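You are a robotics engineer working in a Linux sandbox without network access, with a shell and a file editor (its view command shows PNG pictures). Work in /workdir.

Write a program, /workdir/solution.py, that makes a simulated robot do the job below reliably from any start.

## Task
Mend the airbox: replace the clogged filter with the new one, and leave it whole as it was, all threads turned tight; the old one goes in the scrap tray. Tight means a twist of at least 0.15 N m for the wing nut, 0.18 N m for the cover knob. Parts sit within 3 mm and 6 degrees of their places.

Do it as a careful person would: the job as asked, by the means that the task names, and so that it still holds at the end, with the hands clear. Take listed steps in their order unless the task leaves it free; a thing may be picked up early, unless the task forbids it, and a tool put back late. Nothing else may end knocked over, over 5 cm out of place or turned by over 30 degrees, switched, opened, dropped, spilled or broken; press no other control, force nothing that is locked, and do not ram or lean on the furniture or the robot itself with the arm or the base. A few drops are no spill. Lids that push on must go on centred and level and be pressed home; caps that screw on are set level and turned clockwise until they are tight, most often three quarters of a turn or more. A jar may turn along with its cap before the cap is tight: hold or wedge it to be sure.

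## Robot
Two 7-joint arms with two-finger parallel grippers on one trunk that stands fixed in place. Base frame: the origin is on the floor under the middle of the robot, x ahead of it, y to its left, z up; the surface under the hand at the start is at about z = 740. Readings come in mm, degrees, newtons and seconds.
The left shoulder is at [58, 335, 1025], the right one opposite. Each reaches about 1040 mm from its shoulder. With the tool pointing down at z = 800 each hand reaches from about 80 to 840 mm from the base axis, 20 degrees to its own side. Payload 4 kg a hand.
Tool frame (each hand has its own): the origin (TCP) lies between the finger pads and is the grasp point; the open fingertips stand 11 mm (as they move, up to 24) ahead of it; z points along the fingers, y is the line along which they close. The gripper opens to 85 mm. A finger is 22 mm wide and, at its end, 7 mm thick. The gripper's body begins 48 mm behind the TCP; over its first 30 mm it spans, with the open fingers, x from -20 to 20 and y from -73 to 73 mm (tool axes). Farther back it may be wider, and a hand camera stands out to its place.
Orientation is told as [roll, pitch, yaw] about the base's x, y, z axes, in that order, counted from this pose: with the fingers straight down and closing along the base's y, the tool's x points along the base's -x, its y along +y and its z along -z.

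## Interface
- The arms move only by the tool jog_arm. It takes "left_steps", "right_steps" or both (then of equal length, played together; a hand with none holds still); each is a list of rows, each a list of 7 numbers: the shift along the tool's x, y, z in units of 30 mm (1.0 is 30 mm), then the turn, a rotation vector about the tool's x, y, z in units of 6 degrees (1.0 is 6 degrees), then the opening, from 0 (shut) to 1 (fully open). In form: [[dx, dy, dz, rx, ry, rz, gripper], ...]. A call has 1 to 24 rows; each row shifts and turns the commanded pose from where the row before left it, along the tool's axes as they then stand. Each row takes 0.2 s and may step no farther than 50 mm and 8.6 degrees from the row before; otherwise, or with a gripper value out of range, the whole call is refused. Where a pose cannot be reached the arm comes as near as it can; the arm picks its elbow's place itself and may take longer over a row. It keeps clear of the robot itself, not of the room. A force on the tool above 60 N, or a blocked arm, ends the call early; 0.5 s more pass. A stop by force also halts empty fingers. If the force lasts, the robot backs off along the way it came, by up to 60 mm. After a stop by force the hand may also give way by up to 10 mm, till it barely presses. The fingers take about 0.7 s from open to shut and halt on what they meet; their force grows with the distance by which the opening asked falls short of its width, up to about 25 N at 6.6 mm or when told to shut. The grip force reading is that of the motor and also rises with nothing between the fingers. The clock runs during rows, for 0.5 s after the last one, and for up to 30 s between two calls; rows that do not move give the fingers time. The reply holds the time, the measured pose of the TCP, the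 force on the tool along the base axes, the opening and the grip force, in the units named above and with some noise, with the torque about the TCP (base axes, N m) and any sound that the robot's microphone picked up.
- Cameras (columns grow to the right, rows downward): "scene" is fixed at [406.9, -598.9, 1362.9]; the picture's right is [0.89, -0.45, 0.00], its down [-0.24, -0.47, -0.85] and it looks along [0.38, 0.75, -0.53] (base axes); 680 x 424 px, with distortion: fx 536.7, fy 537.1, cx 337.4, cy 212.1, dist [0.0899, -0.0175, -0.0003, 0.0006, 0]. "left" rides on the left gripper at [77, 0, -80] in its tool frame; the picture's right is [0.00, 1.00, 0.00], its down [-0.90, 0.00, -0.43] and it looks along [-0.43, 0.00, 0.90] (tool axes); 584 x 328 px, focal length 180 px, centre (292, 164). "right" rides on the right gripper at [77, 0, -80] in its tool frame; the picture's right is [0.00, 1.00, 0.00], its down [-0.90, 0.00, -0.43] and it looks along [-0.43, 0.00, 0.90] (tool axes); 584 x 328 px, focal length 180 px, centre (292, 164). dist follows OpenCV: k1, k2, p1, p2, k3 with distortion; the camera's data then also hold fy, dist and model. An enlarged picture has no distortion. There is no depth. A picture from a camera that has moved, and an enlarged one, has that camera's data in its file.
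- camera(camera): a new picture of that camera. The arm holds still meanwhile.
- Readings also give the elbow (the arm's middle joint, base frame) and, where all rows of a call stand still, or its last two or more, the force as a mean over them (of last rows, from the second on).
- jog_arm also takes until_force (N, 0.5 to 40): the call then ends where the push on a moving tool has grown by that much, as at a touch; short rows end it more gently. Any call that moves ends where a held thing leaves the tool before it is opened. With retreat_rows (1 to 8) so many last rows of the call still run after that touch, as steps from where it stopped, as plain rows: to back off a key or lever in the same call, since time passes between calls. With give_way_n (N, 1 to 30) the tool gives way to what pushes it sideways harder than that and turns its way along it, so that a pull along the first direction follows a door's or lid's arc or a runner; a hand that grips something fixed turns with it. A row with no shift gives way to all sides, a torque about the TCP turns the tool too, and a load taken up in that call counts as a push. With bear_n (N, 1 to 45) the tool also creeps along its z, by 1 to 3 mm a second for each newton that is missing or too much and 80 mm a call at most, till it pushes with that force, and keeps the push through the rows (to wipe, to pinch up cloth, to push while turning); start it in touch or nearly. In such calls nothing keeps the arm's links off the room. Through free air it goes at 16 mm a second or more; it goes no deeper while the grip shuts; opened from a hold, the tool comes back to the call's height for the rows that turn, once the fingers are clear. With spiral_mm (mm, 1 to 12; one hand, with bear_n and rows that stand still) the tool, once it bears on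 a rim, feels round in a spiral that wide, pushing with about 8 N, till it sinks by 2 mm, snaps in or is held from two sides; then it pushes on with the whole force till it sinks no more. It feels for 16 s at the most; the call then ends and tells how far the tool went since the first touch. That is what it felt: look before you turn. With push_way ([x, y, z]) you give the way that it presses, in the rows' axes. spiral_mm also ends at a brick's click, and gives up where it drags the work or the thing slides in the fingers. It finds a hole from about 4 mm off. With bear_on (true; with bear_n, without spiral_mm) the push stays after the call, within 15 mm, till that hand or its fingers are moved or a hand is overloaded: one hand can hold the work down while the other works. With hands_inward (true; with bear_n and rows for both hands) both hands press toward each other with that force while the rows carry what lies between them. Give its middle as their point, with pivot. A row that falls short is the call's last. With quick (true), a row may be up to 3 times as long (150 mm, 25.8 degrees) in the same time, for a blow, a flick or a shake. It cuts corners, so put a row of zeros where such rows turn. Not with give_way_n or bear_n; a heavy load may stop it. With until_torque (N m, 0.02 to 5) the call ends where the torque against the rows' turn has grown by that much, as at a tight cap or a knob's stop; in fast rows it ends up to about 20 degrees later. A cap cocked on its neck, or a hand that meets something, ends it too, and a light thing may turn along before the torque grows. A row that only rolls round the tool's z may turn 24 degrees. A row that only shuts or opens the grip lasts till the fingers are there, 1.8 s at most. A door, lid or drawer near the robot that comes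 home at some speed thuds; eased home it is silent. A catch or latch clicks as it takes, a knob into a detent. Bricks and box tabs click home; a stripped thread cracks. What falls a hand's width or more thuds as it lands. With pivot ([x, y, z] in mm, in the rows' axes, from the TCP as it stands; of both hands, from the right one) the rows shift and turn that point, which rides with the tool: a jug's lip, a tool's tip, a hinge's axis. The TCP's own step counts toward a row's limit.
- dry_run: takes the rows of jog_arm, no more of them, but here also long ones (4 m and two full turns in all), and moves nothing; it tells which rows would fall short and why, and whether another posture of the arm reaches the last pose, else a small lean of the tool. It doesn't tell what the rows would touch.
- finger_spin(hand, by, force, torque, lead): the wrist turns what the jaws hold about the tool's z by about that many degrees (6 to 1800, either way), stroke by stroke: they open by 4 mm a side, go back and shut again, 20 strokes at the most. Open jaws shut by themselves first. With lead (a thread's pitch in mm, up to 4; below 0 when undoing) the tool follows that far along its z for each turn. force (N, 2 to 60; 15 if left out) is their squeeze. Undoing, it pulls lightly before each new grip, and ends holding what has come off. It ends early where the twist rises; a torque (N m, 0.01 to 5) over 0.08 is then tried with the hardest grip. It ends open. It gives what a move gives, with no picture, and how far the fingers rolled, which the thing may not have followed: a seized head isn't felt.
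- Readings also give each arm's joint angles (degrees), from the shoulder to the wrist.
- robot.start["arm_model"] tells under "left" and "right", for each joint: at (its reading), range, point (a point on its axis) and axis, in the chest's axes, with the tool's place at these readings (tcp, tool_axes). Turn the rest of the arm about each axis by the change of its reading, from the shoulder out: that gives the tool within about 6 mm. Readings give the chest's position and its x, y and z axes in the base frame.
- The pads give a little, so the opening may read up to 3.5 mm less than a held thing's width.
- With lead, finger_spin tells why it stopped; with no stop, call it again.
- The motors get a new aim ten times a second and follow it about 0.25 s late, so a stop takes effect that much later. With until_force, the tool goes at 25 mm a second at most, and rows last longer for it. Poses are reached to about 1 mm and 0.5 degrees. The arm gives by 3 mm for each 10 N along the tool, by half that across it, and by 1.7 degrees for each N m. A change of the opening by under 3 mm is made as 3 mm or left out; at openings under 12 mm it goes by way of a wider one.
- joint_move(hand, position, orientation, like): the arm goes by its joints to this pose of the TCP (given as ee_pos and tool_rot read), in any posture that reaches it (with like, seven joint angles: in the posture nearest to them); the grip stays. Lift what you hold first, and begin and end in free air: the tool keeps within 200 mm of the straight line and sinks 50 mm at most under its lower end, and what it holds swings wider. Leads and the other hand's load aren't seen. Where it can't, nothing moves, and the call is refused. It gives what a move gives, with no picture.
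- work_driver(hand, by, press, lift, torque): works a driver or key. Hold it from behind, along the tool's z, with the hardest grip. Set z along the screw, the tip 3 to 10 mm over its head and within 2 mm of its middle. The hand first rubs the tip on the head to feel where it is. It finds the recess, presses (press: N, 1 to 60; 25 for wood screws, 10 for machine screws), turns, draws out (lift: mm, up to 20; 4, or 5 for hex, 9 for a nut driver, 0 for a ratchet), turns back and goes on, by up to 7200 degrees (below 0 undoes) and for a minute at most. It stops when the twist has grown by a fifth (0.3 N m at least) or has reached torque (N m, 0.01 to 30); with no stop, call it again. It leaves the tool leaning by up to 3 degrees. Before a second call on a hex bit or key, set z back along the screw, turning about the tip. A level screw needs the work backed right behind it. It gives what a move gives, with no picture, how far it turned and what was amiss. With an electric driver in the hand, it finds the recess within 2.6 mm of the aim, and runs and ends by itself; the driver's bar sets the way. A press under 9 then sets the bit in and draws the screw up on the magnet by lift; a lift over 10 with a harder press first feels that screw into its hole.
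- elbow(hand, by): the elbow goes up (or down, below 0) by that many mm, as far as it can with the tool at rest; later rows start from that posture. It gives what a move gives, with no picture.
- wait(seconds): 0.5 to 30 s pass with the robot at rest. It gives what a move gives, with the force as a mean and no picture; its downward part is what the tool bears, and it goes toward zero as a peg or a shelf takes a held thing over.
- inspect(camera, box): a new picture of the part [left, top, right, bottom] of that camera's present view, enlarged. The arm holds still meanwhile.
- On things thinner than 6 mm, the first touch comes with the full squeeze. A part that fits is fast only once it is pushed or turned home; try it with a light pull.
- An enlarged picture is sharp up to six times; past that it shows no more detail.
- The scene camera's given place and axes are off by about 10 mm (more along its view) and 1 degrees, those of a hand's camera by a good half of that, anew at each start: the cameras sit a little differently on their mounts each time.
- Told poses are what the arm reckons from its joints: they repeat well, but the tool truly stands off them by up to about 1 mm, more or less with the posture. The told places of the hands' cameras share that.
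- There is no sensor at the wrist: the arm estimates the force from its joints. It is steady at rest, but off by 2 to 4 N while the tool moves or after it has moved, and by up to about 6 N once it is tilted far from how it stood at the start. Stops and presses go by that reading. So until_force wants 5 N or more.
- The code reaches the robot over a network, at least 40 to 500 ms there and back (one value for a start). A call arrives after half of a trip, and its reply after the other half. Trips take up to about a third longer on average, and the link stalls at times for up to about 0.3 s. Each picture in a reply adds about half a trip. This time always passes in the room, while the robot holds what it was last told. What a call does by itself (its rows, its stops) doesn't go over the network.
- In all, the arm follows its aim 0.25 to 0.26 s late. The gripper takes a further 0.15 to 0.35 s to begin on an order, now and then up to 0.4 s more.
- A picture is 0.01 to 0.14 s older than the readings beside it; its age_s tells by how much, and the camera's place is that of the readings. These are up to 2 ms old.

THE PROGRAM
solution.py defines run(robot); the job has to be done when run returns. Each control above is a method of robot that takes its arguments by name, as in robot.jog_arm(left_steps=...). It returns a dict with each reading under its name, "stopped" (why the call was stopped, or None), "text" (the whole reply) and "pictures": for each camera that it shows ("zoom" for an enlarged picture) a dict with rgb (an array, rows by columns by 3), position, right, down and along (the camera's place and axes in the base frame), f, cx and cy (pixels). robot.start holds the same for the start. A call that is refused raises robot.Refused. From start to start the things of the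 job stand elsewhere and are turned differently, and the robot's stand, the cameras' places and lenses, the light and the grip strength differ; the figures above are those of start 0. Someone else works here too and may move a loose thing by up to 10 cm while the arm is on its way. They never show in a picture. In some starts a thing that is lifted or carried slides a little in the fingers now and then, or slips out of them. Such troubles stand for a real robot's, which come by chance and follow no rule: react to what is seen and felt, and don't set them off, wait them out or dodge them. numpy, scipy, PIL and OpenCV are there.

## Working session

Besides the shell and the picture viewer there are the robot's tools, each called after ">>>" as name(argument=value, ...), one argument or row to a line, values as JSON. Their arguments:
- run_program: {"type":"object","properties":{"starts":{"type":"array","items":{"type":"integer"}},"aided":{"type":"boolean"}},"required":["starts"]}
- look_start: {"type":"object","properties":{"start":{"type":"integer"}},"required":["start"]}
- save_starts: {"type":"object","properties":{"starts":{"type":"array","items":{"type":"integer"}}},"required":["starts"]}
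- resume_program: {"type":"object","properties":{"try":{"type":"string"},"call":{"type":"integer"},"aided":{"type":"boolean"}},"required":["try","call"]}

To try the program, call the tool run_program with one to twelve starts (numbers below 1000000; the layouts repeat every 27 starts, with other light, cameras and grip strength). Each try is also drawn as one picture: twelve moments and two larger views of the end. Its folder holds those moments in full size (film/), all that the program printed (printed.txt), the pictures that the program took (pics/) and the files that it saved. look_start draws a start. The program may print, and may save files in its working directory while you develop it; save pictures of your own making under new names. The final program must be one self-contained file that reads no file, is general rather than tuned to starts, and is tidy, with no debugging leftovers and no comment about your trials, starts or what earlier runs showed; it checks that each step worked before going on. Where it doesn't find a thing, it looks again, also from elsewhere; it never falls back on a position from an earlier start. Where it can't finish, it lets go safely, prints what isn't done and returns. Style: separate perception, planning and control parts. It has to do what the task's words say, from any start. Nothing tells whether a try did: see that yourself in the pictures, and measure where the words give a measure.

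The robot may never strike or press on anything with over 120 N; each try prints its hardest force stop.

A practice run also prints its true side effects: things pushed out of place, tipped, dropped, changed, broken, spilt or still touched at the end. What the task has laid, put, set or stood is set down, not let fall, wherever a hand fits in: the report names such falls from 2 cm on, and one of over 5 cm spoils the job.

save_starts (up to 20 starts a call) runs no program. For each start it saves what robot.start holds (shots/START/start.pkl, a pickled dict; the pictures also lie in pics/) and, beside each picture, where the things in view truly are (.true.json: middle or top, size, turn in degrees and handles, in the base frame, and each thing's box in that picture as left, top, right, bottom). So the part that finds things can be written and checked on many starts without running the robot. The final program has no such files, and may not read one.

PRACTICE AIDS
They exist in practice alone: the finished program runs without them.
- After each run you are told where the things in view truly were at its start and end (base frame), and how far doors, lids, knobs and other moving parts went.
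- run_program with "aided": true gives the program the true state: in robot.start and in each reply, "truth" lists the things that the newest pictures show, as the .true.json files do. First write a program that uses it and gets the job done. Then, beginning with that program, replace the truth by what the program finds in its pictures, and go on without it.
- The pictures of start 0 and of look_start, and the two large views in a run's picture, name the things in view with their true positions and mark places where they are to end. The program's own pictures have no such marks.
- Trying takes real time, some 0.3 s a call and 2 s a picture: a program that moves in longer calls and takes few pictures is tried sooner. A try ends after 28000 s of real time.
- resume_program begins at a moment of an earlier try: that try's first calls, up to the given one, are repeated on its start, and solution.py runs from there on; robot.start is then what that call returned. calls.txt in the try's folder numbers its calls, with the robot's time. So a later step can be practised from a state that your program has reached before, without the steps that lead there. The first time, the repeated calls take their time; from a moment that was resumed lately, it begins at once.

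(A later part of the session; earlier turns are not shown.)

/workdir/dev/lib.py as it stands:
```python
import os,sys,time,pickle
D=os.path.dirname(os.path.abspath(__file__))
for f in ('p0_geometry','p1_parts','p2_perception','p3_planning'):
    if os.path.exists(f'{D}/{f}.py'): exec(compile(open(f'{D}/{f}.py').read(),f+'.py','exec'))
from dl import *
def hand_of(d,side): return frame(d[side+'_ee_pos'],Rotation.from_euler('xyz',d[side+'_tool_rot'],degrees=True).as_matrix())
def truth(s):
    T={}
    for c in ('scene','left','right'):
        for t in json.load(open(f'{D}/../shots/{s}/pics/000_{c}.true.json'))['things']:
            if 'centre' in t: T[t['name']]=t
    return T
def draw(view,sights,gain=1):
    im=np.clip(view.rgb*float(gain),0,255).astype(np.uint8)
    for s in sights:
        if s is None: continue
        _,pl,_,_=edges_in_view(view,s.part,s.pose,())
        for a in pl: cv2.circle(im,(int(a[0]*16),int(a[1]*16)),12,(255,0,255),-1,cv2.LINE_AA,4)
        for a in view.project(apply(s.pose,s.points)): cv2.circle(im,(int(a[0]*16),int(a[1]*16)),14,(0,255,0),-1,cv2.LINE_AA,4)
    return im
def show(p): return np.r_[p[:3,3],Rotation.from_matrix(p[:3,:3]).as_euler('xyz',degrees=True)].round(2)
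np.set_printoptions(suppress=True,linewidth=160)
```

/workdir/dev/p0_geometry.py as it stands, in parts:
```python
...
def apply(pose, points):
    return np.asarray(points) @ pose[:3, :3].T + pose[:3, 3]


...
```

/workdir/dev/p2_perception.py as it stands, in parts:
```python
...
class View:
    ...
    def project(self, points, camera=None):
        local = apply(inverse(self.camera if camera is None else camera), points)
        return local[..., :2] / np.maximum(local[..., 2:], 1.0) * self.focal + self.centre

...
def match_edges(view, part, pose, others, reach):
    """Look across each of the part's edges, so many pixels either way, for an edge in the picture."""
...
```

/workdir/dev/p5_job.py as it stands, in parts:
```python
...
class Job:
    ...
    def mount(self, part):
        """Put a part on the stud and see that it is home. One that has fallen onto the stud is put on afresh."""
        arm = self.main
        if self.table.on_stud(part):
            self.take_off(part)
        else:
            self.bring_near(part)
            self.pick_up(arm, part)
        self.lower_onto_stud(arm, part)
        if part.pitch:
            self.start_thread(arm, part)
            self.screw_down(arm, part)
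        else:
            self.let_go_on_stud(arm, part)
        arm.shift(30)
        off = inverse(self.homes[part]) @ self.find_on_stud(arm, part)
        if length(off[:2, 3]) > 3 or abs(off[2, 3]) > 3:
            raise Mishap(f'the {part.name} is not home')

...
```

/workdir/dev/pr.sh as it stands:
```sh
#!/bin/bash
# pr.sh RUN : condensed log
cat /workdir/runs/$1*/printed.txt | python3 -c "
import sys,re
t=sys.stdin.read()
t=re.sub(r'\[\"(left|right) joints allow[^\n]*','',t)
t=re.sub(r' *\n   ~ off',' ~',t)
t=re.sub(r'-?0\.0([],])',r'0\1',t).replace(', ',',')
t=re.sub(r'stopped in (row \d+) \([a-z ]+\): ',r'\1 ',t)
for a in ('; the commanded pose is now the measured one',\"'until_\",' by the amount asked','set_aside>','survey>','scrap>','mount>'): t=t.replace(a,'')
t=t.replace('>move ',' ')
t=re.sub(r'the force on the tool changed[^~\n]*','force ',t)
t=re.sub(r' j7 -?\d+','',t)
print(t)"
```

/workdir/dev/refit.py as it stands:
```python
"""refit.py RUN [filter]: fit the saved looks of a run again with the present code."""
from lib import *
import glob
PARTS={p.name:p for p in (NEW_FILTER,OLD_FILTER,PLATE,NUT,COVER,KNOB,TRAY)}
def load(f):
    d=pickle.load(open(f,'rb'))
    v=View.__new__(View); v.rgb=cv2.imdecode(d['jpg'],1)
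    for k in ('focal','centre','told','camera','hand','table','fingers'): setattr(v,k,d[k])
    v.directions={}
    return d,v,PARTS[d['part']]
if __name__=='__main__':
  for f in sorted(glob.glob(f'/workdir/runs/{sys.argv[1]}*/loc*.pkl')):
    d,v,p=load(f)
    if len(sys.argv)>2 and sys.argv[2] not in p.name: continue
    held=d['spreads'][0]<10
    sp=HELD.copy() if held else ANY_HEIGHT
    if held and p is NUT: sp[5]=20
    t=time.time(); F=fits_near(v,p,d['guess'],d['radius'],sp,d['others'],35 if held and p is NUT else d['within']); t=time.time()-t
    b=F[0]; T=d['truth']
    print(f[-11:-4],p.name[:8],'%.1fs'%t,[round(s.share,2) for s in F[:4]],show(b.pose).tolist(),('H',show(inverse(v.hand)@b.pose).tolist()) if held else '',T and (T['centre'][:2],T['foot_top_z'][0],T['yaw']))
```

```bash
cd /workdir; dev/pr.sh 016_start9 | sed -n '/done: fit the new/,/stopping/p' | sed -E 's/lower_onto_stud/los/; s/; the commanded pose now lies[^~]*/ /' | cut -d' ' -f1,4- | cut -c1-190 | tail -22; for s in 3 6 9; do echo == $s; dev/pr.sh 016_start$s | grep -E "CAL|left the|missed|not where|NONE" | cut -c1-220 | head -12; done
```

```text
#288 pick_up>grasp>shut_on n2 d[0,0,0] r-0 g0  -> [463.3,-144.7,764.3] [0,-0.1,-125.7] F[1.8,0.5,-0.5] Mz0.06 w41.9 ~ [-0.3,1.7,1.4] [0,-0.1,-0.2] 
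#289 pick_up>shift n4 d[0,0,25.0] r0 g0  -> [464.1,-144.9,789.3] [0,-0.1,-125.7] F[0.4,1.2,-1.0] Mz0.06 w41.9 ~ [0.5,1.5,1.4] [0,-0.1,-0.2] h 25.0
 LOC #290 pick_up>check_hold sealing plate ok shares [0.98,0.98,0.98] col 1.0 pose [464.14,-144.15,765.03,-0.04,0.01,-65.67] inhand [-0.21,-0.03,-24.77,0,0.1,60] TRUE [464.0,-144.0] 765.0 -6
#291 los>travel n5 d[0,0,122.6] r0 g0  -> [463.5,-144.6,912.2] [0,-0.1,-125.7] F[1.0,1.1,-0.7] Mz0.07 w41.9 ~ [-0.1,1.8,1.6] [0,-0.1,-0.2] h 147.6
#292 los>travel n5 d[-128.0,63.6,2.0] r-24 g0  -> [600,-98.8,913.8] [0.2,-0.2,-149.0] F[0.1,0.7,-0.6] Mz0.20 w41.9 ~ [0.1,1.6,1.2] [0.1,-0.2,0.2] h 149.2
 LOC #293 los>check_hold sealing plate ok shares [0.93,0.93,0.93] col 1.0 pose [599.92,-98.43,889.31,-0.02,-0.3,-88.9] inhand [-0.22,-0.01,-24.7,-0.01,-0.01,60.01] TRUE [600,-99.0] 890.0 -89
#294 los n1 d[0,0,-0.1] r-0 g0  -> [599.8,-98.8,913.9] [0.2,-0.2,-148.9] F[0.1,0.8,-1.0] Mz0.19 w41.9 ~ [-0.1,1.6,1.4] [0.2,-0.2,0.3] h 149.4
#295 los>lower>shift n2 d[0,0,-6.0] r0 g0 {force': 7} -> [599.6,-98.8,907.7] [0,0.1,-149.4] F[0.2,1.5,0.1] Mz0.16 w41.9 ~ [-0.3,1.6,1.2] [0,0.1,-0.2] h 143.2
#296 los>settle n2 d[0.4,0.9,-0.7] r0 g0  -> [600.2,-100.2,907.3] [0,0,-149.2] F[0.5,0.9,-0.4] Mz0.15 w41.9 ~ [0.1,1.2,1.5] [0,0,0] h 142.8
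#297 los>settle n2 d[0.2,0,-0.5] r-0 g0  -> [600.2,-100.2,906.2] [0,0,-149.2] F[0.6,1.1,-0.1] Mz0.17 w41.9 ~ [0.2,1.4,0.9] [0,0,0] h 141.7
#298 los>settle n2 d[0.2,0,0.2] r0 g0  -> [600.3,-100.2,906.4] [0,0,-149.2] F[0.7,1.0,0.1] Mz0.17 w41.9 ~ [0.5,1.5,0.9] [0,0,0] h 141.9
#299 los>settle n2 d[0.3,0,0.1] r0 g0  -> [599.4,-99.7,907.3] [0,0,-149.2] F[0.7,0.6,-0.8] Mz0.15 w41.9 ~ [-0.2,2.1,1.8] [0,0,0] h 142.8
#300 los>lower>shift n13 d[0,0,-12.0] r-0 g0 {force': 7} -> [599.7,-100,895.4] [0,0,-149.2] F[0.6,1.6,0.2] Mz0.23 w41.9 ~ [0.1,1.8,1.9] [0,0,0] h 130.9
#301 los>lower>shift n6 d[0,0,-24.0] r0 g0 {force': 7} -> [599.5,-99.9,870.3] [0,0,-149.2] F[1.0,0.9,0.1] Mz0.20 w41.9 ~ [-0.1,1.9,0.8] [0,0,0] h 105.8
#302 los>settle n2 d[-0.1,0.4,-0.5] r0 g0  -> [599.2,-99.6,870.9] [0,0,-149.2] F[1.0,1.0,0.1] Mz0.20 w41.9 ~ [-0.7,2.5,1.9] [0,0,0] h 106.4
#303 los>settle n2 d[-0.1,0.7,-0.8] r0 g0  -> [599.9,-100.9,869.6] [0,0,-149.2] F[0.9,1.1,0.7] Mz0.19 w41.9 ~ [-0.4,1.7,1.4] [0,0,0] h 105.1
#304 los>settle n2 d[-0.2,-0.2,-0.1] r0 g0  -> [600,-100.8,869.8] [0,0,-149.2] F[0.9,1.1,0.7] Mz0.20 w41.9 ~ [-0.3,1.6,1.7] [0,0,0] h 105.3
#305 los>settle n2 d[-0.1,-0.2,-0.2] r-0 g0  -> [600.5,-100.2,869.8] [0,0,-149.2] F[1.4,0.1,0] Mz0.22 w41.9 ~ [0.2,1.9,1.9] [0,0,0] h 105.3
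#306 los>lower>shift n12 d[0,0,-11.4] r-0 g0 {force': 7} -> [600,-100.5,857.6] [0,0,-149.2] F[1.0,-0.2,0.2] Mz0.19 w41.9 ~ [-0.3,1.6,1.1] [0,0,0] h 93.1
#307 los>lower>shift n2 d[0,0,-8.0] r-0 g0 {force': 7} -> [600.6,-100.6,852.3] [0.1,0,-149.2] F[1.3,-0.4,5.0] Mz0.12 w41.9 ~ [0.3,1.5,3.8] [0.1,0,0] h 87.8
#308 los>lower>shift n12 d[0,0,-12.0] r-0 g0 {force': 7} -> [600.5,-100.5,851.8] [0,0,-149.2] F[2.2,0.3,0.2] Mz0.11 w41.9 STOP row 6 force ~ [0,0,0] [0,0,0] h 87.3
stopping: plate does not go down the stud
== 3
   LOC #21 measure_airbox cover knob NONE shares [0.93,0.93,0.93] col 0.46 pose [648.24,6.61,867.41,0,0,-90.08] TRUE [650,0] 868.0 -90.0 0
   CAL [6.53,-0.81,-0.8,0.05,0.27,0.24] {'cover': [650.6,-0.61,770,0,0,-90.28],'cover knob': [650.52,-0.59,868.0,0,0,-90.31]} 0.25
   LOC #87 take_off>check_hold cover knob NONE shares [0.53,0.53,0.47] col 1.0 pose [650.98,0.03,887.95,0,-0.24,-89.55] inhand [-0.41,0.01,-26.4,0,0.02,-0.14] TRUE [650,1.0] 888.0 -90.0 0
== 6
   CAL [5.65,0.91,-5.3,0.44,-0.2,-0.62] {'cover': [566.06,423.68,770,0,0,-44.92],'cover knob': [566.02,423.62,868.0,0,0,-44.86]} 0.25
   LOC #85 take_off>check_hold cover knob NONE shares [0.55,0.55,0.55] col 1.0 pose [565.7,425.04,889.93,0.14,0.09,-50.15] inhand [-1.14,-0.08,-24.03,0.01,-0.17,0.07] TRUE [566.0,425.0] 888.0 -49.0 1
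   LOC #225 find_on_table>look scrap tray NONE shares [0.88,0.87,0.76] col 0.41 pose [478.66,658.69,734.96,0,0,-55.4] TRUE [478.0,659.0] 740.0 -55.0 0
the scrap tray is not where it was; looking around
#275 t500 l lower_onto_stud>travel n12 d[-220.5,149.5,1.3] r-88 g0  -> [482.8,474.6,952.3] [0.2,0,164.2] F[0.3,-0.5,-0.6] Mz-0.04 w0.0 STOP row 9 the held thing left the tool ['heard: thud'] ~ [0,0,0] [0,0,0] h 147.2
the new filter left the fingers; looking for it again
   LOC #279 pick_up>find_on_table>look new filter NONE shares [0.32,0.29,0.27] col 0.0 pose [487.68,477.36,726.08,0,0,45.04] TRUE [523.0,537.0] 740.0 -57.0 90
the new filter is not where it was; looking around
   LOC #281 pick_up>find_on_table>search>scan>look new filter NONE shares [0.48,0.44,0.41] col 0.83 pose [472.05,639.15,725.76,0,0,33.49] TRUE [523.0,537.0] 740.0 -57.0 90
   LOC #282 pick_up>find_on_table>search>scan>look new filter NONE shares [0.37,0.36,0.34] col 0.82 pose [509.16,603.97,732.47,0,0,31.32] TRUE [523.0,537.0] 740.0 -57.0 90
   LOC #285 pick_up>find_on_table>search>scan>look new filter NONE shares [0.44,0.41,0.41] col 0.71 pose [482.85,614.99,733.43,0,0,40.84] TRUE [523.0,537.0] 740.0 -57.0 90
   LOC #286 pick_up>find_on_table>search>scan>look new filter NONE shares [0.49,0.45,0.44] col 0.65 pose [506.12,558.82,737.23,0,0,-54.82] TRUE [523.0,537.0] 740.0 -57.0 90
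== 9
   CAL [0.46,-0.72,-2.42,-0.06,-0.24,-0.16] {'cover': [600.05,-99.68,770,0,0,-89.15],'cover knob': [600.03,-99.71,868.0,0,0,-89.1]} 0.27
   LOC #79 take_off>check_hold cover knob NONE shares [0.44,0.43,0.29] col 0.82 pose [601.61,-100.82,888.44,0.05,0.01,-96.59] inhand [1.28,-0.22,-25.65,0,0.2,-60.02] TRUE [601.0,-101.0] 889.0 -95.0 0
```

View /workdir/runs/016_start6/film.png

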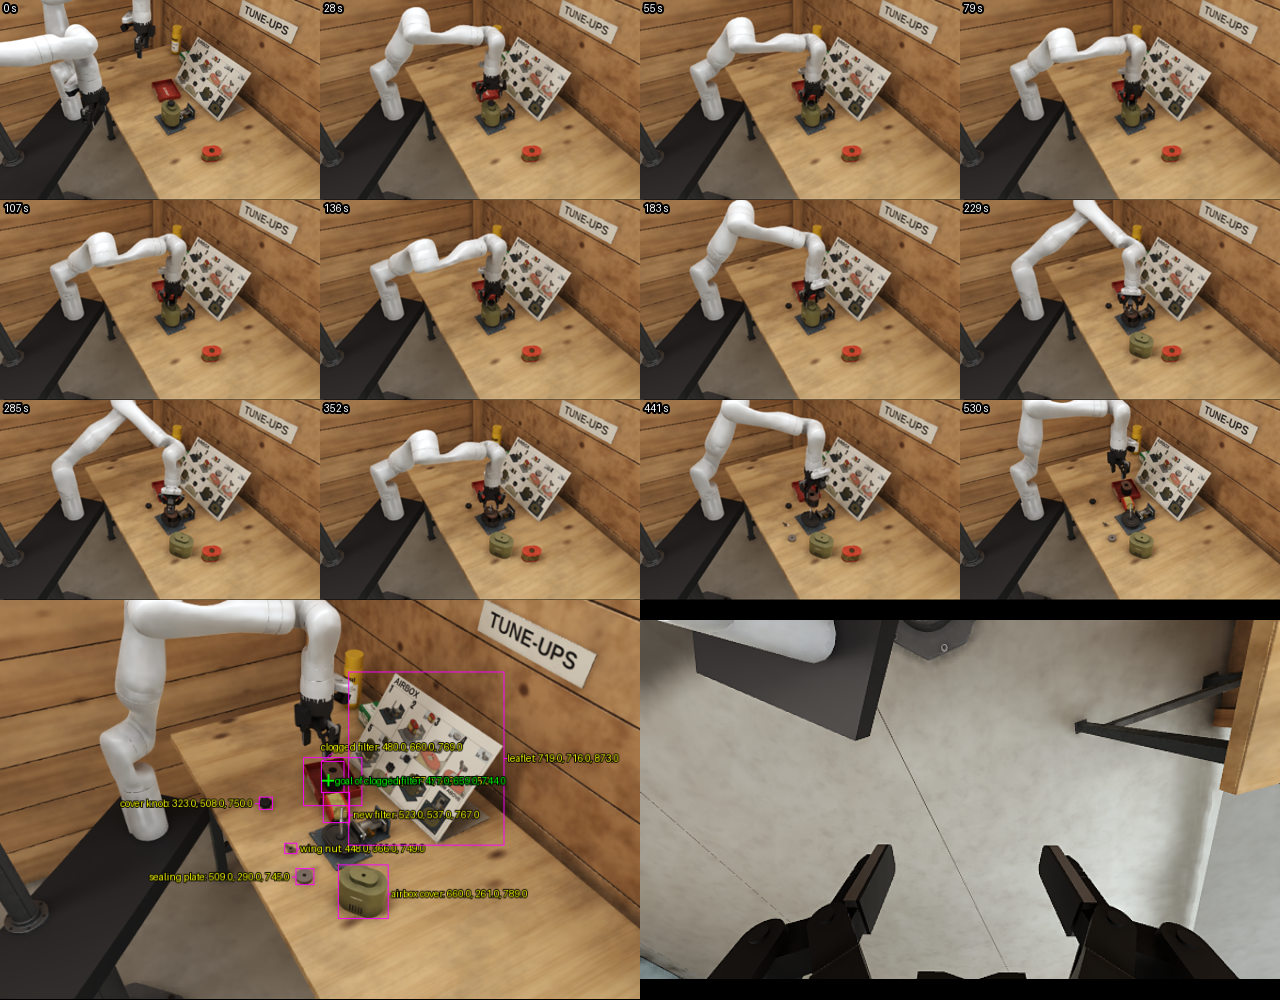

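```bash
cd /workdir/dev; cat > vw.py <<'EOF'
"""vw.py out.png run:n ... : saved looks side by side, plain and with the fitted edges."""
from refit import *
from PIL import Image
ims=[]
for a in sys.argv[2:]:
    r,n=a.split(':'); k=n.endswith('k'); f=glob.glob('/workdir/runs/%s/loc%04d%s.pkl'%(r,int(n.rstrip('k')),'k'*k))[0]
    d,v,p=load(f); g=200/max(np.percentile(v.rgb,90),60)
    s=match_edges(v,p,d['pose'],d['others'],2) if d['pose'] is not None else None
    im=draw(v,[s],g); h,w=im.shape[:2]; c=int(np.clip(v.project(apply(d['guess'],[0,0,p.height*.7]))[0],h/2,w-h/2))
    sq=lambda i: cv2.resize(i[:,c-h//2:c+h//2],(400,400),interpolation=cv2.INTER_AREA)
    ims.append(np.vstack([sq(draw(v,[],g)),sq(im)]))
Image.fromarray(np.hstack(ims)).save(sys.argv[1])
EOF
python3 vw.py /tmp/v.png 016_start3:87k 016_start9:79k 016_start3:21k 016_start6:225; cd ..; dev/pr.sh 016_start6 | sed -n '/^#25[0-9] /,/^#277/p' | grep -v settle| cut -d' ' -f1,4- | cut -c1-170 | sed 's/; the commanded.*//' | tail -22; grep -c "left the tool" runs/016*/printed.txt
```

```text
 LOC #257 bring_near>pick_up>check_hold new filter ok shares [0.85,0.82,0.82] col 1.0 pose [803.66,265.18,765.28,-2.99,-0.18,23.93] inhand [6.18,-0.1,-64.89,-0.01,5.6,-17
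#258 bring_near>put_down>travel n5 d[-15.3,8.4,120.6] r0 g0  -> [802.0,268.3,951.3] [5.5,10.4,-155.6] F[-1.0,0.1,-1.9] Mz0.10 w54.0 ~ [0.8,1.3,-0.7] [-0.3,0.1,0.3] h 146.
#259 bring_near>put_down>travel n20 d[235.9,-518.1,61.5] r19 g0  -> [314.1,575.1,951.8] [-0.1,5.7,-136.7] F[-0.5,-1.1,-0.3] Mz0.19 w54.0 ~ [-0.8,-0.2,-0.2] [-0.1,0.1,0.3]
#260 bring_near>put_down>travel n3 d[8.5,0,-86.4] r-0 g0  -> [314.2,574.5,864.6] [-0.1,5.8,-136.9] F[-0.7,-0.7,-0.2] Mz0.14 w54.0 ~ [-0.7,-0.8,-0.6] [-0.1,0.2,0.1] h 59.4
#261 bring_near>put_down>lower>shift n10 d[4.7,0,-47.8] r-0 g0 {force': 7} -> [314.6,574.9,816.5] [-0.1,5.8,-136.8] F[-0.7,-0.2,-1.3] Mz-0.03 w54.0 ~ [-0.3,-0.4,-0.7] [-0
#262 bring_near>put_down>lower>shift n20 d[2.3,0,-23.9] r-0 g0 {force': 7} -> [314.8,574.9,806.5] [-0.1,5.7,-136.9] F[-1.4,-0.9,-0.2] Mz0.05 w54.0 STOP row 12 force ~ [0,
#263 bring_near>put_down>lower>shift n12 d[1.3,0,-13.3] r0 g0 {force': 7} -> [314.8,575.2,806.4] [-0.1,5.8,-136.8] F[-1.0,-0.2,-0.1] Mz0.00 w54.0 STOP row 4 force ~ [0,0,
#264 bring_near>put_down>open n2 d[0,0,0] r-0 g66  -> [314.8,575.1,806.4] [0,5.8,-136.8] F[-1.2,-0.2,-0.7] Mz0.01 w66.5 ~ [0,-0.1,0] [0.1,0,0] 
#265 bring_near>put_down n2 d[-4.5,-0.1,44.8] r0 g66  -> [314.9,574.6,851.5] [0,5.9,-136.8] F[-1.5,-0.4,0.4] Mz0.01 w66.5 ~ [0.1,-0.6,0.1] [0.1,0.1,0] 
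#266 pick_up>find_on_table>travel n1 d[-0.3,-0.2,-1.4] r0 g66  -> [315.3,575.6,850.2] [-0.2,-0.1,-136.8] F[-1.2,-0.1,0.2] Mz0.00 w66.5 ~ [0.3,0,0.2] [-0.2,-0.1,0] 
 LOC #267 pick_up>find_on_table>look new filter ok shares [0.99,0.99,0.99] col 1.0 pose [313.89,576.07,739.7,0,0,43.47] TRUE [314.0,576.0] 740.0 43.0 0
#268 pick_up>grasp>travel n1 d[0.1,-1.4,0] r0 g66  -> [314.0,576.4,850.1] [-0.1,-0.1,-136.8] F[-1.3,-0.2,-0.3] Mz0.05 w66.5 ~ [0.1,-0.2,0.1] [-0.1,-0.1,-0.3] 
#269 pick_up>grasp n1 d[0,0,-32.0] r0 g66  -> [313.7,575.8,817.7] [0.1,0.1,-136.3] F[0.1,-0.3,-0.8] Mz0.02 w66.5 ~ [-0.2,-0.8,-0.3] [0.1,0.1,0.2] 
#270 pick_up>grasp n3 d[0,0,-13.0] r0 g66 {force': 12} -> [313.7,576.5,804.7] [0,0,-136.3] F[0,0.8,-0.2] Mz0.12 w66.5 ~ [-0.2,-0.1,-0.3] [0,0,0.2] 
#271 pick_up>grasp>shut_on n2 d[0,0,0] r-0 g0  -> [313.8,576.4,804.9] [0,0.1,-136.4] F[0,0.7,-0.2] Mz0.12 w54.0 ~ [-0.1,-0.2,-0.1] [0,0.1,0.1] 
#272 pick_up>shift n4 d[0,0,25.0] r0 g0  -> [314.7,576.3,830.2] [0,0.1,-136.3] F[-0.8,-0.2,-0.6] Mz-0.12 w54.0 ~ [0.8,-0.3,0.2] [0,0.1,0.2] h 25.3
 LOC #273 pick_up>check_hold new filter ok shares [0.95,0.95,0.94] col 1.0 pose [314.42,575.61,764.74,-0.04,0.08,43.67] inhand [0.33,-0.05,-65.09,-0.01,0.28,-180] TRUE [3
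#274 lower_onto_stud>travel n5 d[0,0,121.1] r0 g0  -> [314.0,576.7,951.3] [0,0.1,-136.3] F[-0.1,-0.3,-1.3] Mz-0.16 w54.0 ~ [0.1,0.1,0.2] [0,0.1,0.2] h 146.2
#275 lower_onto_stud>travel n12 d[-220.5,149.5,1.3] r-88 g0  -> [482.8,474.6,952.3] [0.2,0,164.2] F[0.3,-0.5,-0.6] Mz-0.04 w0.0 STOP row 9 the held thing left the tool ['
the left the fingers; looking for it again
#276 back_off>open n2 d[0,0,0] r-0 g66  -> [482.8,474.3,952.4] [0.2,0,164.2] F[0.3,-0.2,-0.8] Mz0.00 w66.5 ~ [0,-0.3,0.1] [0,0,0] 
#277 back_off>shift n1 d[0,0.1,20] r-0 g66  -> [482.8,474.1,973.0] [0.1,0.1,164.2] F[-0.6,-0.2,-0.6] Mz0.05 w66.5 ~ [0,-0.5,0.7] [-0.1,0.1,0] 
runs/016_start0/printed.txt:1
runs/016_start3/printed.txt:0
runs/016_start6/printed.txt:1
runs/016_start9/printed.txt:0
```

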